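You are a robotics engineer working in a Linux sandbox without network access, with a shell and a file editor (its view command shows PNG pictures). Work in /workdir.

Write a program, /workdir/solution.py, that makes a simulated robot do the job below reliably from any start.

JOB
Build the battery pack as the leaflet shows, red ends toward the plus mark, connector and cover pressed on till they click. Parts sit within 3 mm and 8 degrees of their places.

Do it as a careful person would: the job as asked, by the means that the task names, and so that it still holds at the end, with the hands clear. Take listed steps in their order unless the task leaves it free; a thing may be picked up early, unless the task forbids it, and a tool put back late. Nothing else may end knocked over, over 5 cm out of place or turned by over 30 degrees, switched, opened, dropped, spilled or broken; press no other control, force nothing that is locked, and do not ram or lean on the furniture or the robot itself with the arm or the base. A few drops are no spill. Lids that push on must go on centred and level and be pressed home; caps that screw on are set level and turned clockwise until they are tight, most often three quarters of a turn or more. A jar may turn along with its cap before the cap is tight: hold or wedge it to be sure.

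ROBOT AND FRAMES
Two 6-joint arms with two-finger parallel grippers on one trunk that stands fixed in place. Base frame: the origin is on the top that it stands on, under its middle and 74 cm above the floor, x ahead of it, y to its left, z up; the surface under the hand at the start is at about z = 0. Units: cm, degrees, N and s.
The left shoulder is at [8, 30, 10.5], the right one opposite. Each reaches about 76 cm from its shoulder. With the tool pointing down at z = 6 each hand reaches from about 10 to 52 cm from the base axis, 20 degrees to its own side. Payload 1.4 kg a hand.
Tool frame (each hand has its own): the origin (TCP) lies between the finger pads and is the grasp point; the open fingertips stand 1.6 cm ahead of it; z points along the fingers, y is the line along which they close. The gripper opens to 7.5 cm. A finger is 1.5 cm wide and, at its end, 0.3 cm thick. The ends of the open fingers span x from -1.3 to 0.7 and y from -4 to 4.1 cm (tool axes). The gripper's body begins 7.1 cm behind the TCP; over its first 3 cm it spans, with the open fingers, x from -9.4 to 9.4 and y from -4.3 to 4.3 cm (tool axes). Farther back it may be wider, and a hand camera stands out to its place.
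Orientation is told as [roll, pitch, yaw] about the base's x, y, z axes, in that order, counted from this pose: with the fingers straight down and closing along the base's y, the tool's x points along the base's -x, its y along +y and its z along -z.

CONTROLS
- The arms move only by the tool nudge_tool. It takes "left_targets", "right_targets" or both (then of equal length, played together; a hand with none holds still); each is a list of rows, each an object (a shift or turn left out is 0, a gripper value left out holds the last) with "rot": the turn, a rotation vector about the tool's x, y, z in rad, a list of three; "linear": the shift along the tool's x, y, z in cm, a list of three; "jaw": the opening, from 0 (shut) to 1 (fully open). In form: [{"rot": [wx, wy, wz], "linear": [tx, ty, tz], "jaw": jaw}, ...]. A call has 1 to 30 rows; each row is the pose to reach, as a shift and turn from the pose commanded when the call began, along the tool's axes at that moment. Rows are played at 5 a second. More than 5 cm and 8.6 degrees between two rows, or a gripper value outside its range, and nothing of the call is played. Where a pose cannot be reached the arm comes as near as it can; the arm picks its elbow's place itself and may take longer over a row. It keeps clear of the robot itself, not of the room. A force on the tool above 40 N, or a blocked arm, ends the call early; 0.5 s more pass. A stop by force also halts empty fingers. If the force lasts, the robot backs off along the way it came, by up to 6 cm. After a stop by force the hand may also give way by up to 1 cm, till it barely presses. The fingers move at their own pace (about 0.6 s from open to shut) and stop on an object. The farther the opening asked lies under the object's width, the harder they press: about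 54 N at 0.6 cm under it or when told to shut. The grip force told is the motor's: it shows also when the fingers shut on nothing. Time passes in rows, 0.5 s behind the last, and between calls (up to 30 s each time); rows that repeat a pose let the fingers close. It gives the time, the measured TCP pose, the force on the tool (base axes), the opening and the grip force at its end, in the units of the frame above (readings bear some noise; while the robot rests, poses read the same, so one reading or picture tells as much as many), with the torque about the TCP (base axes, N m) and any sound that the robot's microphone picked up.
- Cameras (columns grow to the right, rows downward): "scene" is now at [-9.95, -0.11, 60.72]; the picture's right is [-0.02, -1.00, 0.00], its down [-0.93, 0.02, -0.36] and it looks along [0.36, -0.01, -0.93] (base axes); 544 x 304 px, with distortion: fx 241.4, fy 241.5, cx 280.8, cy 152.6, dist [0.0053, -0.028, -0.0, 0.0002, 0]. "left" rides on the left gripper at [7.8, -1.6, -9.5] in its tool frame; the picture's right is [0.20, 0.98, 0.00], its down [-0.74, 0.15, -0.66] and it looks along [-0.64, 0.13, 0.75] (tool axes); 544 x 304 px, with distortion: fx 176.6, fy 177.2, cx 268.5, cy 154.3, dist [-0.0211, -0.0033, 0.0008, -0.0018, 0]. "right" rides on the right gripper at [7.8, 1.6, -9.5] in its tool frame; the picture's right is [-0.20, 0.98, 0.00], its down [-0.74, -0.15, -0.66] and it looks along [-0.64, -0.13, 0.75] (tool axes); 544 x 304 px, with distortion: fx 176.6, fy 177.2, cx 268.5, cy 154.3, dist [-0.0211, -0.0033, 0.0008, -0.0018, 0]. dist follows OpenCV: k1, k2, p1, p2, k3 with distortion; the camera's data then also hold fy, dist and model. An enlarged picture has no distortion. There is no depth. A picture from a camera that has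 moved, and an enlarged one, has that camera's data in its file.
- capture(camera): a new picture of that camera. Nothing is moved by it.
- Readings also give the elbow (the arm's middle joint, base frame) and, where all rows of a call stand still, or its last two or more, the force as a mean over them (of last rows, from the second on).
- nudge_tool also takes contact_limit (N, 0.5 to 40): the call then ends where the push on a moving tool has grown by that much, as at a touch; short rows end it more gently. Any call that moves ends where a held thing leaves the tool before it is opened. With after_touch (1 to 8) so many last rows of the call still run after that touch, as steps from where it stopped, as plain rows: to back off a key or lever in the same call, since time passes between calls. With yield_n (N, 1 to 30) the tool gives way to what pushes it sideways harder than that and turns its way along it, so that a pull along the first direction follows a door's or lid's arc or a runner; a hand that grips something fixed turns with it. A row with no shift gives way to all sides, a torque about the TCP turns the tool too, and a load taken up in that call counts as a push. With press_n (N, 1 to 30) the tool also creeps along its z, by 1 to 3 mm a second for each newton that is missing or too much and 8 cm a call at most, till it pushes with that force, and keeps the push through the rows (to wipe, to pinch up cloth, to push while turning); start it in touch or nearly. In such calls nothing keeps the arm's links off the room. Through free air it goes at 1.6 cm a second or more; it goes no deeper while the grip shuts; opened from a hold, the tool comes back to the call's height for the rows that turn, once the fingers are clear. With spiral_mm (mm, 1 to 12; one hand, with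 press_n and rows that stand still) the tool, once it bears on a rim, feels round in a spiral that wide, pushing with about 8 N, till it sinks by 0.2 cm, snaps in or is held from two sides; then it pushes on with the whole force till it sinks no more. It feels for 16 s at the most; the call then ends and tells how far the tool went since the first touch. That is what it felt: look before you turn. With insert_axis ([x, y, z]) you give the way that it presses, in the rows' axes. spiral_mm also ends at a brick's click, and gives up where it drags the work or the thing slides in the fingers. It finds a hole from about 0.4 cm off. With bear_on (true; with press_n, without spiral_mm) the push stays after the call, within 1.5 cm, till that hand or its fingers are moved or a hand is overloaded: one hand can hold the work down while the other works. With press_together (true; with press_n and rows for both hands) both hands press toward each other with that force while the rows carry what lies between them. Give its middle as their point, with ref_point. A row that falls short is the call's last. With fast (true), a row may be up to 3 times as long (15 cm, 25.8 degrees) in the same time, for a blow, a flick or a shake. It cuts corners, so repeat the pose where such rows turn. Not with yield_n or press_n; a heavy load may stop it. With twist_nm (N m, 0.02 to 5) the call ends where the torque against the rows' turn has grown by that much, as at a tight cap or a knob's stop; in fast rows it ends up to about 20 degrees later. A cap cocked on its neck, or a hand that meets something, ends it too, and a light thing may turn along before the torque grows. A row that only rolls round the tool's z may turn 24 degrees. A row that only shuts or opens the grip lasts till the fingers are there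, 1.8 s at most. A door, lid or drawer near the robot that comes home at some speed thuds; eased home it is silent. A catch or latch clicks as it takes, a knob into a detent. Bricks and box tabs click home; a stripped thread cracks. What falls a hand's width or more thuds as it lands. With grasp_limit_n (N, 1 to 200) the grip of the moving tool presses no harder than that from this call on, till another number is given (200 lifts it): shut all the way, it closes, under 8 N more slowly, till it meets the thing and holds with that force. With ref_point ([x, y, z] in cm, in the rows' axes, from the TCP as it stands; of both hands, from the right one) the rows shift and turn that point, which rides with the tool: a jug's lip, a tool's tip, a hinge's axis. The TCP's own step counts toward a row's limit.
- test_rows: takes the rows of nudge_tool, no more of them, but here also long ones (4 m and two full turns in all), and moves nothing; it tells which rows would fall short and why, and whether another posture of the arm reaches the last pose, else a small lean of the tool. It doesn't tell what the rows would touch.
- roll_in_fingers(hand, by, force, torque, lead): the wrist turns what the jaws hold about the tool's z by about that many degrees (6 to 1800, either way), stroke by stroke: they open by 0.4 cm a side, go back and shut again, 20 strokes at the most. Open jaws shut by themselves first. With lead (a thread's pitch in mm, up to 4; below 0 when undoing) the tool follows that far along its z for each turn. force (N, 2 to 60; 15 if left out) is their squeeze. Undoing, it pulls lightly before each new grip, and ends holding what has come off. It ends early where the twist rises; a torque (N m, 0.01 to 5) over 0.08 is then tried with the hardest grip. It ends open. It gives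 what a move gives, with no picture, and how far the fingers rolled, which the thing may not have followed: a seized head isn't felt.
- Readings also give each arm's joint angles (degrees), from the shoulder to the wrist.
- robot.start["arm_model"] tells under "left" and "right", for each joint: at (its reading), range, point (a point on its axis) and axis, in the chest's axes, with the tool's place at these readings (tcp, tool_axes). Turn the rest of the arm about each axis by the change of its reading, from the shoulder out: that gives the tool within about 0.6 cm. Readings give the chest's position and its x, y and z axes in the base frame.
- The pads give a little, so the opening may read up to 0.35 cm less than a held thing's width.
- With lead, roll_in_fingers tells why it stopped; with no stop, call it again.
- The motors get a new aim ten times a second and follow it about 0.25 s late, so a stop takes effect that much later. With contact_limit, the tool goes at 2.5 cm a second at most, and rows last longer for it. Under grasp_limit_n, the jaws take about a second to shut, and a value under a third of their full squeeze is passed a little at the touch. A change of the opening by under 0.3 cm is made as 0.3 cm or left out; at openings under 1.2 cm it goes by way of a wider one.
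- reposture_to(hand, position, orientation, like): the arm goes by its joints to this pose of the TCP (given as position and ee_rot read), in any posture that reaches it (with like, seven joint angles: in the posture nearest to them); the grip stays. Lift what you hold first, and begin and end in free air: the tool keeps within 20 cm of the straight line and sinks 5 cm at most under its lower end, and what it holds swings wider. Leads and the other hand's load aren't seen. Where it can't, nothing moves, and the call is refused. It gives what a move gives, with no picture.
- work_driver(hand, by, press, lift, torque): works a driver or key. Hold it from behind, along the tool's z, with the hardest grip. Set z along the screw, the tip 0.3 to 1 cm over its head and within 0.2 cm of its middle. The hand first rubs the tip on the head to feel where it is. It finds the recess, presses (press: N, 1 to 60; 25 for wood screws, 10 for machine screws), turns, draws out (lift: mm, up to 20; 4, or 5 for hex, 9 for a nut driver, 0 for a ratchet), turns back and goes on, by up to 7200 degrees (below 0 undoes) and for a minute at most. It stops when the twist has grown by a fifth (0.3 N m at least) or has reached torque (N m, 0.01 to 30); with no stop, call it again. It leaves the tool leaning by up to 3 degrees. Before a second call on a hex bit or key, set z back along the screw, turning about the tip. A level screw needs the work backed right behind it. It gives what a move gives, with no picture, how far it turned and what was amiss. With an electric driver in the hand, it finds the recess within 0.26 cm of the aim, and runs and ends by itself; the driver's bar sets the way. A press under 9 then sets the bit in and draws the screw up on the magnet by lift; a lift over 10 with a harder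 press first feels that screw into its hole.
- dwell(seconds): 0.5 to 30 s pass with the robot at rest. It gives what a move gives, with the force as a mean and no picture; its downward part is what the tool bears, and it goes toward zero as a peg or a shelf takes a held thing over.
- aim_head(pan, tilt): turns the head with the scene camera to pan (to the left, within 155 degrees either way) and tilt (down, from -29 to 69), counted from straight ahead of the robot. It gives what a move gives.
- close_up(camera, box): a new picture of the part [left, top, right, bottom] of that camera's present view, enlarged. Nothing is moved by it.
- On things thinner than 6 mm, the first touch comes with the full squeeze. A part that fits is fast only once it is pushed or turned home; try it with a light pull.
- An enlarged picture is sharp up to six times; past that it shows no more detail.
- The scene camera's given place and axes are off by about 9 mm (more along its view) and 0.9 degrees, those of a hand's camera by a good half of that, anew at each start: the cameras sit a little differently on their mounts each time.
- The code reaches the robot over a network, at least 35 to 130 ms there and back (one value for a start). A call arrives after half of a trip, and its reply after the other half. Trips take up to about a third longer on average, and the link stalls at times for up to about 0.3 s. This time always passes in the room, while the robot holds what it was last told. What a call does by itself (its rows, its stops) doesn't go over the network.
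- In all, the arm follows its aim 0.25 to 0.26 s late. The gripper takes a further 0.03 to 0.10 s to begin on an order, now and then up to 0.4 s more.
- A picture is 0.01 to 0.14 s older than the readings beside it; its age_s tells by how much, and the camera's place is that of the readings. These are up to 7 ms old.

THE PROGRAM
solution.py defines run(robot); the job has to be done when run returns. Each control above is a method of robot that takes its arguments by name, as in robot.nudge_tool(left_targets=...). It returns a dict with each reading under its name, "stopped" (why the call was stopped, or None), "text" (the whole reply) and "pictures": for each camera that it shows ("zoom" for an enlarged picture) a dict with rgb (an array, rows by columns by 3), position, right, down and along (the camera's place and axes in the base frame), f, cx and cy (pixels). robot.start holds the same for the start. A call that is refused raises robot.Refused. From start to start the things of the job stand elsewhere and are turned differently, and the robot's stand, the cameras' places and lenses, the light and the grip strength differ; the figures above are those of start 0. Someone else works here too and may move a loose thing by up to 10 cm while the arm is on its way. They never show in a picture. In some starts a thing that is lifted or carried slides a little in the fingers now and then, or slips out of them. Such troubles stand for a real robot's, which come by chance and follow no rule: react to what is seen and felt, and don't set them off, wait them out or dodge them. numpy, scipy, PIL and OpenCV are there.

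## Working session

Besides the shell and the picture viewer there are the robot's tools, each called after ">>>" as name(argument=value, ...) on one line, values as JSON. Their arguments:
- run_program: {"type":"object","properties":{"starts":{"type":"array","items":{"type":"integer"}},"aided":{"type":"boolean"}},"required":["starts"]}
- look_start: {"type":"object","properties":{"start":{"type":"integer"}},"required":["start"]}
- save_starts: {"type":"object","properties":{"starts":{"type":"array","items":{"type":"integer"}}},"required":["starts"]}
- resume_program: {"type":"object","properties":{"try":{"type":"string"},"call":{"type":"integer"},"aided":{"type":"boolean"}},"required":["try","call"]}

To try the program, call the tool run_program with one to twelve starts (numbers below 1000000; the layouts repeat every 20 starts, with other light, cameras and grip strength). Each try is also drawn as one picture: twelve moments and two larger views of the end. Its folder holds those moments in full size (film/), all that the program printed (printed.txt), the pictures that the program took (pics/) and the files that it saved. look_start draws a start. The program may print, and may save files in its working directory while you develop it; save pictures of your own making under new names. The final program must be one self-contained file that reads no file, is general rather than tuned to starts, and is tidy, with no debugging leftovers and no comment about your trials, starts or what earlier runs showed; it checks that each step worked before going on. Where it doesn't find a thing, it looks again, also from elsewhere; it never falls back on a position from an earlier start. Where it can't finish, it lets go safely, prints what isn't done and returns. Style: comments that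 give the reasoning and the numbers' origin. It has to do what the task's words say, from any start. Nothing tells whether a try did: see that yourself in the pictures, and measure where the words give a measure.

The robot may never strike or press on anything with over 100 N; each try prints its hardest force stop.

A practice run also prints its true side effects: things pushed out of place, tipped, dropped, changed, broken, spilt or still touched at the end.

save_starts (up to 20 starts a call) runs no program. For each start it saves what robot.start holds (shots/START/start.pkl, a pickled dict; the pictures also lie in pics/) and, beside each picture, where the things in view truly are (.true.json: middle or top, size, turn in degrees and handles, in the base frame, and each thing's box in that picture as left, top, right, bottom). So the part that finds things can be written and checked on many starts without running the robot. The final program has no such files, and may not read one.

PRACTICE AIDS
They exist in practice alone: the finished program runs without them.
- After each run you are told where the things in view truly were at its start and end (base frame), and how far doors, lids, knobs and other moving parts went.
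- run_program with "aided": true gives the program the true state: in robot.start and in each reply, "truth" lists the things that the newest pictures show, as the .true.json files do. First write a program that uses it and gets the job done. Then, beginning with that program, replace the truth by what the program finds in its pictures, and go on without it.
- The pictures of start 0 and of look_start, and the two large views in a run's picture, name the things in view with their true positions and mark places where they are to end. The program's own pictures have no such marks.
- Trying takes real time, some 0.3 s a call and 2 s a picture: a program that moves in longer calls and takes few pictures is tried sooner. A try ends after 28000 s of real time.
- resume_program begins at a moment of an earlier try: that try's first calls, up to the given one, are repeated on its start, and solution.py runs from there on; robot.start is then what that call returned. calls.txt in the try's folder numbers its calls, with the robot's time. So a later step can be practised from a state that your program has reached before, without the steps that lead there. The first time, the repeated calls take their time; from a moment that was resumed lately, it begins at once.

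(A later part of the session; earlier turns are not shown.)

```bash
cd /workdir; wc -l dev/src/*; cat mk.sh; cat dev/src/40_job.py
```

```text
   81 dev/src/00_head.py
  250 dev/src/10_shapes.py
  239 dev/src/20_vision.py
  168 dev/src/25_search.py
  283 dev/src/30_arm.py
  686 dev/src/40_job.py
 1707 total
#!/bin/bash
cd /workdir; if [ "$1" = final ]; then cat dev/src/*.py | sed '/^ *note(/d' > solution.py; else cat dev/src/*.py dev/hooks.py $1 > solution.py; fi; python3 -m py_compile solution.py


# ------------------------------------------------------------------------------- parts

SAFE = 4.6          # what travels stays this high; the pack reaches to 3.3
TROUBLES = 10       # so many, and the job is given up
# Where a part is tried, along and across its seat; the lead-ins catch 0.12 to each side.
TAPS = [(0, 0), (0, 0), (-.14, 0), (.14, 0), (0, .16), (0, -.16), (-.28, 0), (.28, 0),
        (-.14, .16), (.14, -.16), (-.14, -.16), (.14, .16)]
TABLE_GRID = np.moveaxis(np.mgrid[-30:16, -40:41, :1][..., 0], 0, -1).astype(float)
HALF_TURN = turn(180 * Z)


class Kind:
    """A sort of part: how to know it, hold it and set it in.

    depth: how far the fingertips reach down its sides. slides: places for them along it,
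    toward the camera, the best first. entry: the height that its foot has to clear.
    proud: felt to stay higher than this over its seat, it has caught on a wall.
    room: how much wider than the part the fingers may open at the seat.
    """

    def __init__(self, name, shape, key, depth, slides, entry, proud, room=.8, keyed=False,
                 has_catch=False):
        self.name, self.shape, self.key, self.entry, self.proud = name, shape, key, entry, proud
        self.release, self.has_catch = shape.size[1] + room, has_catch
        self.turns = [HERE] if keyed else [HERE, HALF_TURN]
        self.width, self.halo = shape.size[1], Shape([centred(shape.size + .4, WHITE)])
        holds = [(yaw, slide, .5 * rank) for yaw in (0, 180) for rank, slide in enumerate(slides)]
        if shape.size[0] < 5:       # a short part can be shifted about by its ends, too
            holds += [(90, 0, 1), (-90, 0, 1)]
        grasps, costs = [], []
        for (yaw, slide, cost), lean in itertools.product(holds, (0, 8, -8, 16, -16, 25, -25, 34, -34)):
            # Leaning about the closing line gains reach; the tip's lower corner keeps its depth.
            height = shape.high[2] - depth + np.ptp(TIP_X) / 2 * abs(np.sin(np.radians(lean)))
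            grasps.append(turn(yaw * Z) @ frame((slide, 0, height), np.diag([1, -1, -1]))
                          @ turn(lean * Y) @ frame((-np.mean(TIP_X), 0, -TIP)))
            costs.append(cost + (lean / 14) ** 2)
        self.grasps, self.costs = np.array(grasps), np.array(costs)
        self.endwise = np.abs(self.grasps[:, 0, 1]) > .5

    def span(self, grasp):
        """The part's size between the fingers."""
        return np.abs(grasp[:3, 1]) @ self.shape.size

    def opening(self, grasp):
        """Wide enough to clear the lugs and cradles that parts stand in."""
        return min(self.span(grasp) + 2.2, WIDE)

    def raised(self, poses, height=SAFE):
        """The poses with the part's foot at a height."""
        foot = carry(poses, self.shape.box)[..., 2].min(-1)
        return shifted(poses, np.maximum(height - foot, 0)[..., None] * Z)


class Part:
    def __init__(self, kind, pose):
        self.kind, self.pose = kind, pose
        self.home = pose            # where it last stood free


BOARD = Kind("board", board_shape(), GREEN, .72, (0, 2.4, -2.4, 4.5, -4.5), RIM, .5)
PLATES = {name: Kind(f"{name} plate", plate_shape(colour), colour, .72, (0, .6, -.6), RIM, .5)
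          for name, colour in (("blue", BLUE), ("white", WHITE), ("red", RED))}
CELL = Kind("cell", cell_shape(), TEAL, 1.22, (0, .8, -.8), FLOOR + 1.8, .85, room=.35, keyed=True)
CONNECTOR = Kind("connector", connector_shape(), YELLOW, .7, (0, .5, -.5), SOCKET_RIM, .4,
                 has_catch=True)
COVER = Kind("cover", cover_shape(), RED, .85, (0, 2, 4, -2, 6), FLOOR + 1.8, .6, keyed=True,
             has_catch=True)

# The leaflet's steps, each with its parts and their seats. The plus mark is at -y.
TO_PLUS = turn(-90 * Z)
STEPS = [
    [Part(BOARD, frame((BOARD_X, 0, FLOOR + .9)) @ TO_PLUS)],
    [Part(PLATES[name], frame((-.365, PLATE_PITCH * place, FLOOR + .9)))
     for name, place in (("blue", 1.5), ("white", .5), ("white", -.5), ("red", -1.5))],
    [Part(CELL, frame((RIB_X + CHANNEL_PITCH * x, PLATE_PITCH * y, FLOOR + .9)) @ TO_PLUS)
     for x in (.5, -.5) for y in (1, 0, -1)],
    [Part(CONNECTOR, frame((0, SOCKET_Y, FLOOR + .8)))],
    [Part(COVER, frame((0, 0, RIM + .6)) @ TO_PLUS)],
]


def things(parts):
    return [(part.kind.shape, part.pose) for part in parts]


def around(shape, pose, margin):
    return carry(pose, shape.box + margin * np.sign(shape.box))


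# --------------------------------------------------------------------------------- job

class Job:
    def __init__(self, robot):
        self.rig = Rig(robot)
        self.open = [seat for step in STEPS for seat in step]
        self.loose, self.built = [], []
        self.unchecked = None       # arm, seat and hand pose of a part just set in
        self.pads, self.leaflets = [], []
        self.clearings = None       # the bare table round each point of TABLE_GRID
        self.busy = None
        self.head_mount = None      # from the head camera's read pose to its true one
        self.failures = []          # arms and hand poses that have gone wrong
        self.phantoms = []          # parts that a close look didn't find where they seemed to be

    def others(self, *but):
        """Everything on the table that is known."""
        return [(JIG, HERE), *self.pads, *things(p for p in self.loose + self.built if p not in but)]

    @property
    def tall(self):
        return [*self.leaflets, (ROBOT, self.rig.base)]

    # -- looking

    def find_jig(self, view):
        """Fixes the frame on the jig, and learns the head camera's mount from it."""
        search, told = Search(view, [TABLE_TOP]), view.pose
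        search.hide([arm.limbs for arm in self.rig.arms])
        found = search.find(JIG, JIG_BLUE, lambda p: norm(p, axis=1) < 75)
        if not found or found[0][1] < .6:
            raise Trouble("the jig isn't to be seen")
        fit = Fit(JIG, found[0][0], [view], [], (.7, .7, 1, .03, .03, 1.5), reaches=(14, 6, 2.5))
        # The camera's own place is the less sure one: the jig stands on the table.
        sight = fit.pose[:3, 3] - view.eye
        self.rig.base = inv(shifted(fit.pose, -sight * fit.pose[2, 3] / sight[2]))
        view.pose = inv(fit.pose) @ told
        self.head_mount = inv(self.rig.base @ told) @ view.pose
        self.pads, self.leaflets = list(search.pads()), list(search.leaflets())

    def survey(self):
        """Looks over the table with the head's camera."""
        self.park()
        self.rig.call("aim_head", pan=0, tilt=60)
        view = self.rig.look("scene", zoom=2.85)
        if self.head_mount is None:
            self.find_jig(view)
        else:
            view.pose = view.pose @ self.head_mount
        self.loose = []
        self.clearings = self.collect(view, [arm.limbs for arm in self.rig.arms]).clearings(TABLE_GRID)

    def fit_loose(self, kind, guess, view, others, doubt=1):
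        """Fits a part that rests on its foot; the long cover may lie aslant on a mat's edge."""
        spread = (.3, .3, .3, .03, 1.5, 2) if kind is COVER else (.2, .2, .003, .03, .2, 3)
        reach = max(doubt * view.f / norm(guess[:3, 3] - view.eye) / 2, 5)
        return Fit(kind.shape, guess, [view], others, np.multiply(spread, (doubt, doubt, 1, 1, 1, 1)),
                   guess, (reach, max(reach / 3, 4), 2.5))

    def identify(self, search, kind, region, others):
        """Fits of a kind in a view, the surest first. Their merit is the share of colour
        times the share of edges that fit."""
        found = []
        # Shade can hide a white plate's end, so plates are also tried farther along.
        slides = (0, 1, -1, 2, -2) if kind.key == WHITE else (0,)
        for pose, share in search.find(kind.shape, kind.key, region)[:9]:
            fit = max((self.fit_loose(kind, guess, search.view, others)
                       for guess in pose @ frame(np.outer(slides, X))), key=lambda fit: fit.quality)
            found.append((share * fit.quality, fit))
        note("   identify", kind.name, [(round(float(m), 2), *p.pose[:2, 3].round(1).tolist()) for m, p in found])
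        return sorted(found, key=lambda f: -f[0])

    def collect(self, view, hidden):
        """Adds the parts that are still wanted and that a view shows."""
        search = Search(view, [TABLE_TOP, *self.pads])
        search.hide([*hidden, (JIG, HERE), *self.tall, *things(self.built)])
        # Large parts first: their red and white is then not taken for a plate's.
        for kind in (COVER, CELL, BOARD, CONNECTOR, *PLATES.values()):
            search.hide([(p.kind.halo, p.pose) for p in self.loose])
            count = sum(p.kind is kind for p in self.open) - sum(p.kind is kind for p in self.loose)
            if count > 0:
                found = self.identify(search, kind, self.near_work, self.others())
                self.loose += [Part(kind, fit.pose) for merit, fit in found
                               if self.credible(kind, fit.pose, merit)][:count]
        return search

    def credible(self, kind, pose, merit):
        """True parts reach a merit of 0.27, look-alikes 0.23. More is asked where a close
        look has found nothing before, and nothing can stand inside the jig."""
        doubts = sum(p.kind is kind and norm(between(p.pose, pose)[:3]) < 3 for p in self.phantoms)
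        return merit > .24 + .1 * doubts and JIG.clearance(HERE, carry(pose, kind.shape.box)).min() > -.3

    def comb(self, kind):
        """Looks for a part with the hands' cameras, from all round each arm's foot."""
        for arm, swing in itertools.product(self.rig.arms, (130, 90, 50, 10, -30)):
            self.take_turn(arm)
            self.swing(arm, np.r_[swing, DRAWN_IN[1], 0])
            self.collect(arm.look(zoom=1.9), [arm.fingers, *[a.limbs for a in self.rig.arms if a is not arm]])
            if any(part.kind is kind for part in self.loose):
                return
        raise Trouble(f"no {kind.name} is to be seen")

    def near_work(self, points):
        return (norm(points, axis=1) < 46) & (carry(inv(self.rig.base), points)[:, 0] > -8)

    def calibrate(self, arm):
        """Finds where the hand's camera sits, from the fingers in its picture."""
        for gap, spread, reaches in ((7., (.4, .4, .3, .5, .5, .5), (40, 16, 6, 3)),
                                     (1.5, (.1, .1, .05, .1, .1, .1), (8, 3))):
            arm.set_gap(gap)
            shape, hand = arm.fingers
            view = arm.look(carry(hand, np.array(list(itertools.product(
                (-3, 1.5), (-gap / 2 - 2, gap / 2 + 2), (-3, 2.5))))), 2.3)
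            fit = Fit(shape, hand, [view], self.others(), spread, frame(hand[:3, 3]), reaches)
            if fit.quality < .3:
                raise Trouble("the fingers aren't to be made out")
            arm.mount = inv(fit.pose) @ view.pose

    def anchor(self, arm, view):
        """Corrects a hand camera's view by the jig in it; gives the hand's true pose."""
        for spread, reaches in (((.3, .3, .3, 1, 1, 1), (16, 6, 3)), ((.05,) * 3 + (.3,) * 3, (2.5,))):
            hand = view.pose @ inv(arm.mount)
            held = [(arm.load.kind.shape, hand @ arm.grip)] if arm.load else []
            fit = Fit(JIG, HERE, [view], [(arm.fingers[0], hand), *held, *self.others()[1:]],
                      spread, frame(hand[:3, 3]), reaches)
            view.pose = inv(fit.pose) @ view.pose
        if fit.quality < .25:
            raise Trouble("the jig isn't to be made out")
        return view.pose @ inv(arm.mount)

    def sight_jig(self, arm, view):
        arm.learn(self.anchor(arm, view))

    def touch_jig(self, arm):
        """Pictures tell the fingers' distance from the camera to 3 mm only. A look while
        they stand on the case's floor tells it better."""
        poses = np.array([seat.pose for seat in STEPS[2]])
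        cost = self.efforts(arm, CELL, CELL.grasps, poses, []) + CELL.costs
        place, grasp = np.unravel_index(cost.argmin(), cost.shape)
        hand = poses[place] @ CELL.grasps[grasp]
        self.travel(arm, shifted(hand, 3 * Z), 0)
        self.sight_jig(arm, self.look_at_tips(arm))
        arm.trim(shifted(hand, .8 * Z), .1)
        arm.shift(-2.4 * Z, longest=(.4, 8))
        view = self.look_at_tips(arm)
        hand = self.anchor(arm, view)
        tip = min(carry(hand, hand_points(0)[0]), key=lambda point: point[2])
        ray = tip - view.eye
        note("   touch", round(tip[2] - FLOOR, 2))
        if abs(tip[2] - FLOOR) < .6:
            arm.move_origin(ray / ray[2] * (FLOOR - tip[2]) @ hand[:3, :3])
        arm.relax()
        self.rise(arm)

    def meet_jig(self, arm):
        """An arm's first looks at the jig, from three postures, teach it its errors."""
        stands = np.array([frame((x, y, 10)) @ turn(yaw * Z) @ turn((180 + lean) * Y)
                           for x, y, yaw, lean in itertools.product(
                               (-12, -4, 0), (-9, 0, 9), range(-90, 91, 30), (0, -15, -30))])
        cameras = stands @ arm.mount
        cost = np.array([angle(c[:3, 2], -c[:3, 3]) for c in cameras]) / 10
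        # The black fingers are measured at the first stand, clear of the black case and cover.
        eyes, tips = cameras[:, None, :3, 3], carry(stands, np.array([(0, 0, TIP), (-3, 0, -2)]))
        ground = eyes + (tips - eyes) * eyes[..., 2:] / (eyes - tips)[..., 2:]
        dark = [(JIG, HERE), *things(p for p in self.loose if p.kind is COVER)]
        shaded = np.min([shape.clearance(pose, ground).min(1) for shape, pose in dark], 0) < 4
        for first in (True, False, False):
            _, joints, room = arm.solve(stands)
            best = np.argmin(cost + 100 * (room < 6) + 20 * first * shaded)
            self.travel(arm, stands[best])
            if first:
                self.calibrate(arm)
                view = arm.look()
                found = Search(view, [TABLE_TOP]).find(JIG, JIG_BLUE, lambda p: norm(p, axis=1) < 20)
                if not found:
                    raise Trouble("the hand's camera doesn't see the jig")
                view = arm.rig.look(arm.side, inv(found[0][0]) @ view.pose, around(JIG, HERE, 1), 1.8)
                view.pose = inv(Fit(JIG, HERE, [view], [], (.4, .4, .6, 3, 3, 2),
                                    reaches=(24, 10, 4)).pose) @ view.pose
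            else:
                view = arm.look(around(JIG, HERE, 0), 1.8)
            self.sight_jig(arm, view)
            cost += 6 * np.exp(-(norm(joints - joints[best], axis=1) / 50) ** 2)
        self.touch_jig(arm)
        arm.met_jig = True

    def sight_part(self, arm, part, view):
        """Finds a loose part's pose anew in a view of the hand's camera: by its colours, and
< truncated lines 290-379 >
...ces := self.clear_places(parts[p])):
            resting = costs(places, self.others(parts[p]))
            onward = (resting + kind.costs + seating[s].min(0)).min((1, 2), keepdims=True)
            detour = taking[p] + resting + onward
            if detour.min() + 6 < least[p, s]:
                place, a, g = np.unravel_index(detour.argmin(), detour.shape)
                return self.rig.arms[a], parts[p], kind.grasps[g], None, places[place]
        if least[p, s] == 1e3:
            raise Trouble(f"no grasp brings the {kind.name} to its seat")
        t, a, g = np.unravel_index(direct[p, s].argmin(), direct[p, s].shape)
        return self.rig.arms[a], parts[p], kind.grasps[g], seats[s], seats[s].pose @ kind.turns[t]

    # -- moving

    def swing(self, arm, end, gap=None):
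        """Takes the arm to joint angles: straight, or drawn in to pass what stands tall."""
        start = arm.joints
        points = np.vstack(hand_points(arm.gap))
        if arm.load:
            points = np.vstack([points, carry(arm.grip, arm.load.kind.shape.box)])
        routes = []
        for share, via in ((0, 0), (.5, 0), (1, 0), (1, 1)):
            stops = np.array([start, start, end, end])
            stops[1:3, 1:5] += share * (DRAWN_IN[via] - stops[1:3, 1:5])
            joints = np.vstack([np.linspace(a, b, int(norm(b - a) / 5) + 2)[1:]
                                for a, b in zip(stops, stops[1:]) if norm(b - a) > 0] + [end])
            swept = carry(arm.hands_at(joints), points)
            lowest = swept[..., 2].min(1)
            lift = np.maximum(min(SAFE, lowest[-1]) - lowest, 0)
            clear = min(shape.clearance(pose, swept + lift[:, None, None] * Z).min()
                        for shape, pose in self.tall)
            routes.append((min(clear, 2.5) - .1 * share, shifted(arm.linkage.forward(joints)[0], lift[:, None] * Z)))
        poses = max(routes, key=lambda route: route[0])[1]
        if not arm.play(list(poses), gap):
            raise Trouble("the arm was stopped on its way")

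    def take_turn(self, arm):
        """One arm works at a time, while the other is parked."""
        if self.busy not in (None, arm):
            self.park()
        self.busy = arm

    def travel(self, arm, hand, gap=None):
        self.take_turn(arm)
        _, (end,), (room,) = arm.solve(hand[None])
        if room < 0:
            raise Trouble("a pose is out of reach")
        self.swing(arm, end, gap)

    def park(self):
        for arm in self.rig.arms:
            if norm(arm.joints - PARKED) > 10:
                self.swing(arm, PARKED)
        self.busy = None

    def rise(self, arm):
        """Lifts the hand and its load to the height for travelling."""
        points = carry(arm.hand @ arm.grip, arm.load.kind.shape.box) if arm.load else arm.tips
        arm.shift(max(SAFE + .2 - points[:, 2].min(), 0) * Z, longest=(1.2, 8))

    def step_aside(self, arm, kind, hand):
        """Thin parts are looked at between the open fingers from 4 cm beside the hand's pose,
        where their faces show."""
        aside = frame(np.sign(arm.mount[1, 3]) * 4 * (kind is not COVER) * Y)
        stands = hand @ np.array([aside, inv(aside), HERE])
        points = carry(stands, np.vstack(hand_points(WIDE)))
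        clear = np.min([shape.clearance(pose, points).min(1) for shape, pose in self.tall], 0)
        good = (arm.solve(stands)[2] > 1) & (clear > 1.5)
        self.travel(arm, stands[np.argmax(good | (0, 0, 1))], WIDE)

    def feel(self, arm, level):
        """Sets the fingertips on what lies under them, with about 3 N; tells how far over
        a level that is."""
        arm.shift((level - .7 - arm.tips[:, 2].min()) * Z, longest=(.4, 8))
        arm.relax()
        return arm.tips[:, 2].min() - level

    def sound(self, arm, part):
        """How much higher than thought the ground beside a part is, if it is free to touch.
        The hand is never 0.9 cm off, so then it has met something else."""
        ground = carry(part.pose, part.kind.shape.box)[:, 2].min()
        landed = arm.tips + (ground + .35 - arm.tips[:, 2].min()) * Z
        if min(shape.clearance(pose, landed).min() for shape, pose in self.others(part)) < .25:
            return 0
        over = self.feel(arm, ground)
        note("   sound", round(over, 2))
        return over * (over < .9)

    def pick(self, arm, part, grasp):
        kind = part.kind
        self.step_aside(arm, kind, kind.raised(part.pose) @ grasp)
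        view = arm.look(around(kind.shape, part.pose, 1), 2 if kind.shape.size[0] > 10 else 2.6)
        self.sight_part(arm, part, view)
        over = kind.shape.high[2] - carry(grasp, TIP * Z)[2] + .5
        self.travel(arm, kind.raised(part.pose) @ grasp, kind.opening(grasp))
        arm.trim(shifted(part.pose @ grasp, over * Z), .1)
        if kind is not COVER:
            sight = part.pose[:3, 3] - view.eye
            part.pose = shifted(part.pose, sight / sight[2] * self.sound(arm, part))
        arm.trim(part.pose @ grasp, .07)
        self.take_hold(arm, part)
        self.loose.remove(part)
        part.home = part.pose
        self.sight_load(arm, self.look_at_tips(arm), (.15, .04, .003, .03, .03, .3))
        self.rise(arm)

    def take_hold(self, arm, part):
        kind = part.kind
        arm.set_gap(0)
        # The pads square the part up and centre it.
        grip = inv(arm.hand) @ part.pose
        square = Rotation.align_vectors([Y], [grip[:3, :3] @ np.round(grip[1, :3])])[0].as_matrix()
        grip = frame(grip[:3, 3] * (1, 0, 1), square @ grip[:3, :3])
        if not arm.grips(kind.span(inv(grip))):
            arm.set_gap(kind.opening(inv(grip)))
            raise Trouble(f"the fingers didn't close on the {kind.name}")
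        arm.load, arm.grip = part, grip

    def line_up(self, arm, pose):
        """Brings the held part just over a pose. The readings are good for a short way only,
        so it is looked at till the last correction is a small one."""
        kind = arm.load.kind
        goal = kind.raised(pose, kind.entry + .45)
        for _ in range(4):
            view = self.look_at_tips(arm)
            self.sight_jig(arm, view)
            self.sight_load(arm, view, (.2, .002, .003, .02, .02, .02))
            miss = np.abs(carry(arm.hand @ arm.grip, kind.shape.box) - carry(goal, kind.shape.box)).max(0)
            note("   miss", miss)
            near = miss.max() < .5
            arm.trim(goal @ inv(arm.grip), .04 if near else .15)
            if near:
                return

    def work_in(self, arm, pose):
        """Lowers the held part into its seat.

        The soft arm gives about 5 N for each centimetre that the command lies beyond what it
        touches. A part that bears on a wall jams when it is dragged, so it is lifted and
        set on again a little aside.
        """
        kind = arm.load.kind
        self.travel(arm, kind.raised(pose) @ inv(arm.grip))
        depth = min(kind.entry - carry(pose, kind.shape.box)[:, 2].min(), 1.8)
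        away = -unit(np.cross(np.cross(Z, arm.hand[:3, 0]), Z))
        # Glare lengthens the part's near end, so it seems 0.06 cm nearer the camera than it
        # is. A plate's far wall has no lead-in, so plates keep 0.05 toward the near one.
        aim = shifted(pose, -.06 * away * (kind is not COVER) - .05 * X * (kind in PLATES.values()))
        for tap, (along, across) in enumerate(TAPS):
            self.line_up(arm, shifted(aim, along * away + across * np.cross(Z, away)))
            down = (arm.hand @ arm.grip)[2, 3] - pose[2, 3] + max(.9 - depth, 0)
            arm.shift(-down * Z, longest=(.25, 8))
            if kind is not CELL:        # a small circle helps it down the lead-ins
                arm.play([shifted(arm.commanded, (.4 * np.cos(a) * (i < 8), .4 * np.sin(a) * (i < 8), -.06 * i))
                          for i, a in enumerate(np.arange(9) * np.pi / 4)])
            arm.relax()
            held = arm.hand @ arm.grip
            miss = between(pose, held)
            note("left", miss, along, across)
            if norm(miss[:2]) < .6 and miss[2] < kind.proud:
                return
            # A wall's top is felt 0.1 cm too high. If it seems higher still, the part hangs
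            # lower than thought, and so lies farther along the camera's line of sight.
            ray, lower = held[:3, 3] - (arm.hand @ arm.mount)[:3, 3], miss[2] - depth - .1
            if tap == 0 and lower > .12:
                arm.grip = inv(arm.hand) @ shifted(held, -ray / ray[2] * min(lower, .5))
            arm.shift(max(depth + .6 - between(pose, arm.hand @ arm.grip)[2], .5) * Z)
        raise Trouble(f"the {kind.name} doesn't go into its seat")

    def looks_seated(self, arm, part, hand):
        self.rise(arm)
        self.step_aside(arm, part.kind, shifted(hand, 3 * Z))
        view = arm.look(around(part.kind.shape, part.pose, 0), 2.)
        self.sight_jig(arm, view)
        fit = Fit(part.kind.shape, part.pose, [view], [arm.fingers, *self.others(part)],
                  (.05, .003, .3, .03, 2, .03), part.pose, (16, 6, 3))
        note("seated", part.kind.name, between(part.pose, fit.pose).round(2), round(fit.quality, 2))
        # Catches hold a part 0.1 to 0.2 cm high till it is pressed.
        return -.4 < fit.step[2] < (.36 if part.kind.has_catch else .2) and fit.quality > .15

    def poise(self, arm, part, hand, gap):
        """Brings the fingertips over the middle of a part's top; gives their pose on it."""
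        top = carry(part.pose, part.kind.shape.high * Z)
        hand = shifted(hand, top - carry(hand, np.array([np.mean(TIP_X), 0, TIP])))
        self.travel(arm, shifted(hand, 2.5 * Z), gap)
        arm.trim(shifted(hand, 1.2 * Z), .07)
        return hand

    def feels_seated(self, arm, part, hand):
        """With one end on a wall, a part's middle stands 0.45 cm high."""
        self.poise(arm, part, hand, 0)
        over = self.feel(arm, carry(part.pose, part.kind.shape.high * Z)[2])
        note("   felt", round(over, 2))
        self.rise(arm)
        return abs(over) < .3

    def press_home(self, arm, part, hand):
        """Presses on the part's middle; true once its catch is heard. Through a grip the
        bending wrist would prise it up again, and on a single point it would tip; so the
        fingertips stand on it, a little apart."""
        hand = self.poise(arm, part, hand, .4 * part.kind.width)
        for _ in range(16):
            # Catches take at 24 N at the most; the robot stops itself at 40 N.
            if self.rig.latched or arm.reading("wrist_force")[2] > 30:
                break
            drift = np.clip(between(hand, arm.hand)[:3], -.2, .2) * (1, 1, 0)
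            arm.shift(-.7 * Z - drift, longest=(.25, 8))
            note("   press", between(hand, arm.hand), arm.reading("wrist_force"))
        arm.relax()
        self.rise(arm)
        return self.rig.latched

    def place(self, arm, seat, pose, grasp):
        part = arm.load
        self.rig.latched = False
        self.work_in(arm, pose)
        arm.set_gap(part.kind.release)
        part.pose, arm.load = pose, None
        self.built.append(part)
        self.unchecked = arm, seat, pose @ grasp

    def check(self, arm, seat, hand):
        """Makes sure of the part that was set in last. If it doesn't sit, it is taken out."""
        part, kind = self.built[-1], seat.kind
        seated = self.looks_seated(arm, part, hand)
        if kind.has_catch:
            seated = seated and self.press_home(arm, part, hand)
        elif not seated:        # thin parts are seen at a slant, so touch has the last word
            seated = self.feels_seated(arm, part, hand)
        if seated:
            self.open.remove(seat)
            self.unchecked = None
            return
        self.travel(arm, shifted(hand, 3 * Z), kind.release)
        arm.trim(hand, .07)
        self.unchecked = None
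        self.take_hold(arm, self.built.pop())
        raise Trouble(f"the {kind.name} doesn't sit in its seat")

    def set_down(self, arm, pose):
        """Stands the held part on the table and lets it go."""
        part = arm.load
        self.travel(arm, part.kind.raised(pose) @ inv(arm.grip))
        arm.trim(shifted(pose, .7 * Z) @ inv(arm.grip), .2)
        arm.shift(-1.6 * Z, longest=(.25, 8))
        arm.relax()
        arm.set_gap(part.kind.opening(inv(arm.grip)))
        part.pose, arm.load = pose, None
        self.loose.append(part)
        self.rise(arm)

    def free_hands(self):
        """Gets the hands up and empty, whatever has gone wrong."""
        for arm in self.rig.arms:
            if arm.load and not arm.grips(arm.load.kind.span(inv(arm.grip))):
                arm.load = None
            self.rise(arm)
            if arm.load:
                places = np.array([*self.clear_places(arm.load), arm.load.home])
                cost = self.efforts(arm, arm.load.kind, inv(arm.grip)[None], places, self.others())
                cost[-1] = 10
                self.set_down(arm, places[cost.argmin()])

    def advance(self):
        """Brings one more part to its seat, or nearer to it."""
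        seats = next(seats for step in STEPS if (seats := [seat for seat in step if seat in self.open]))
        if not any(part.kind is seats[0].kind for part in self.loose):
            self.comb(seats[0].kind)
        arm, part, grasp, seat, pose = self.plan(seats)
        try:
            self.pick(arm, part, grasp)
        except Trouble:
            self.failures.append((arm, part.pose @ grasp))
            raise
        if seat:
            self.place(arm, seat, pose, grasp)
        else:
            self.set_down(arm, pose)

    def build(self):
        """After any trouble the hands are freed and the table is looked over anew."""
        for _ in range(TROUBLES):
            try:
                self.free_hands()
                self.survey()
                for arm in self.rig.arms:
                    if not arm.met_jig:
                        self.meet_jig(arm)
                while self.open:
                    if not self.unchecked:
                        self.advance()
                    if self.unchecked:
                        self.check(*self.unchecked)
                return
            except self.rig.mishaps as mishap:
                note("TROUBLE", mishap)
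                print(f"Trouble: {mishap}.")

    def withdraw(self):
        """Lets go of what is still held and takes the hands clear."""
        for _ in range(3):
            with contextlib.suppress(*self.rig.mishaps):
                self.free_hands()
                self.park()
                return
        print("Not done: the hands aren't clear.")


def run(robot):
    job = Job(robot)
    try:
        job.build()
    finally:
        job.withdraw()
    if job.open:
        print("Not done:", ", ".join(seat.kind.name for seat in job.open))
    else:
        print("The pack is built.")
```

```bash
cd /workdir; sed -n 284,395p dev/src/40_job.py
```

```text
        fits = [fit for _, fit in self.identify(search, kind, lambda p: kind.shape.clearance(before, p) < 2, others)]
        fit = max([*fits[:1], self.fit_loose(kind, before, view, others, 2.5)], key=lambda fit: fit.quality)
        note("   sighted", [round(f.quality, 2) for f in (*fits[:1], fit)], between(before, fit.pose))
        if fit.quality < .35:
            self.phantoms.append(part)
            raise Trouble(f"the {kind.name} isn't where it was")
        part.pose = max((fit.pose @ t for t in kind.turns), key=lambda p: p[:3, 0] @ before[:3, 0])
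        if norm(between(before, part.pose) / (2.5, 2.5, 2.5, 15, 15, 15)) > 1:
            raise Trouble(f"the {kind.name} has been moved")

    def sight_load(self, arm, view, spread):
        """Finds how the held part sits, within a spread about the fingertips. One view tells
        too little of its depth and pitch; those are kept as they were when it was taken."""
        kind, pose = arm.load.kind, arm.hand @ arm.grip
        closing, up = arm.hand[:3, 1], pose[:3, 2]
        pivot = frame(carry(arm.hand, (TIP - .3) * Z), np.c_[np.cross(closing, up), closing, up])
        fit = Fit(kind.shape, pose, [view], [arm.fingers, *self.others()], spread, pivot)
        note("   load q%.2f" % fit.quality, fit.step[:6])
        if fit.quality < .1:
            raise Trouble(f"the {kind.name} isn't to be made out in the fingers")
        arm.grip = inv(arm.hand) @ fit.pose

    def look_at_tips(self, arm):
        """One picture of the fingertips, the held part's near half and what lies round them."""
        half = min(arm.load.kind.shape.size[0] / 2, 5.5) if arm.load else 3
        return arm.look(carry(arm.hand, np.array([(half + 1, 0, 2), (-1, 0, 2)])), 2.)

    # -- planning

    def efforts(self, arm, kind, grasps, poses, obstacles):
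        """What each grasp costs at each pose; without end where it can't be had."""
        hands = (poses[:, None] @ grasps).reshape(-1, 4, 4)
        above = (kind.raised(poses)[:, None] @ grasps).reshape(-1, 4, 4)
        readings, joints, room = arm.solve(np.vstack([hands, above]))
        room = room.reshape(2, -1).min(0)
        cost = np.where(room > 3, np.maximum(10 - room, 0) / 4, np.inf)
        # With the elbow bent by over 135 degrees the gripper comes close to its own arm.
        cost += np.maximum(joints[:len(hands), 2] - 135, 0) / 2
        for failed, hand in self.failures:
            if failed is arm:
                cost += 5 * np.exp(-np.sum((between(hands, hand) / (3, 3, 3, 25, 25, 25)) ** 2, 1))
        able = np.flatnonzero(np.isfinite(cost))
        fingers, body = (np.array(points)[able % len(grasps)]
                         for points in zip(*[hand_points(kind.opening(grasp)) for grasp in grasps]))
        for at, points, keep, group in (
                (hands, fingers, .4, [*obstacles, *self.leaflets]),
                (hands, body, 1.5, [*obstacles, *self.leaflets, TABLE_TOP]),
                (readings, np.hstack([fingers, body]), 1., [(ROBOT, HERE)])):
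            points = carry(at[able], points)
            clear = np.min([shape.clearance(pose, points, 1.5).min(1) for shape, pose in group], 0)
            cost[able] += np.where(clear > keep - 1, 12 * np.maximum(keep - clear, 0), np.inf)
        return cost.reshape(len(poses), -1)

    def clear_places(self, part):
        """Poses in which a part could stand on the bare table, the nearest to the jig first."""
        shape = part.kind.shape
        # The fingers want 2 cm round it; the table counts as clear along its middle line.
        line = np.linspace(-.5, .5, 7)[:, None] * shape.size[0] * X
        spots = TABLE_GRID[::2, ::6][self.clearings[::2, ::6] > 2 + shape.size[1] / 2]
        poses = (frame(spots - shape.low[2] * Z)[:, None] @ turn(np.arange(0, 360, 45)[:, None] * Z)).reshape(-1, 4, 4)
        cells = np.round(carry(poses, line) - TABLE_GRID[0, 0]).astype(int)
        room = self.clearings[tuple(np.clip(cells[..., i], 0, n - 1) for i, n in enumerate(self.clearings.shape))]
        known = np.min([s.clearance(p, carry(poses, line), 5).min(1) for s, p in self.others(part)], 0)
        poses = poses[np.minimum(room.min(1), known) > 2 + shape.size[1] / 2]
        return poses[np.argsort(norm(poses[:, :2, 3], axis=1), kind="stable")][:240]

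    def plan(self, seats):
        """The arm, the part, the grasp, the seat and the pose to go on with. Parts of a kind
        are shared out among their seats so that as many as can go straight in. Where none
        can, the seat is None and the pose a place on the table from which the part can."""
        kind = seats[0].kind
        seats = [seat for seat in seats if seat.kind is kind]
        parts = [part for part in self.loose if part.kind is kind]

        def costs(poses, obstacles):        # by pose, arm and grasp
            return np.stack([self.efforts(arm, kind, kind.grasps, np.array(poses), obstacles)
                             for arm in self.rig.arms], 1)

        taking = np.vstack([costs([part.pose], self.others(part)) for part in parts]) + kind.costs
        taking += [[.3 * (arm is not self.busy)] for arm in self.rig.arms]
        seating = np.array([costs([seat.pose @ t for t in kind.turns], []) for seat in seats])
        seating[..., kind.endwise] = np.inf
        direct = taking[:, None, None] + seating
        least = np.minimum(direct.min((2, 3, 4)), 1e3)
        p, s = min(zip(*linear_sum_assignment(least)), key=lambda pair: least[pair])
        if least[p, s] > 10 and len(places := self.clear_places(parts[p])):
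            resting = costs(places, self.others(parts[p]))
            onward = (resting + kind.costs + seating[s].min(0)).min((1, 2), keepdims=True)
            detour = taking[p] + resting + onward
            if detour.min() + 6 < least[p, s]:
                place, a, g = np.unravel_index(detour.argmin(), detour.shape)
                return self.rig.arms[a], parts[p], kind.grasps[g], None, places[place]
        if least[p, s] == 1e3:
            raise Trouble(f"no grasp brings the {kind.name} to its seat")
        t, a, g = np.unravel_index(direct[p, s].argmin(), direct[p, s].shape)
        return self.rig.arms[a], parts[p], kind.grasps[g], seats[s], seats[s].pose @ kind.turns[t]

    # -- moving

    def swing(self, arm, end, gap=None):
        """Takes the arm to joint angles: straight, or drawn in to pass what stands tall."""
        start = arm.joints
        points = np.vstack(hand_points(arm.gap))
        if arm.load:
            points = np.vstack([points, carry(arm.grip, arm.load.kind.shape.box)])
        routes = []
        for share, via in ((0, 0), (.5, 0), (1, 0), (1, 1)):
            stops = np.array([start, start, end, end])
            stops[1:3, 1:5] += share * (DRAWN_IN[via] - stops[1:3, 1:5])
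            joints = np.vstack([np.linspace(a, b, int(norm(b - a) / 5) + 2)[1:]
                                for a, b in zip(stops, stops[1:]) if norm(b - a) > 0] + [end])
            swept = carry(arm.hands_at(joints), points)
```

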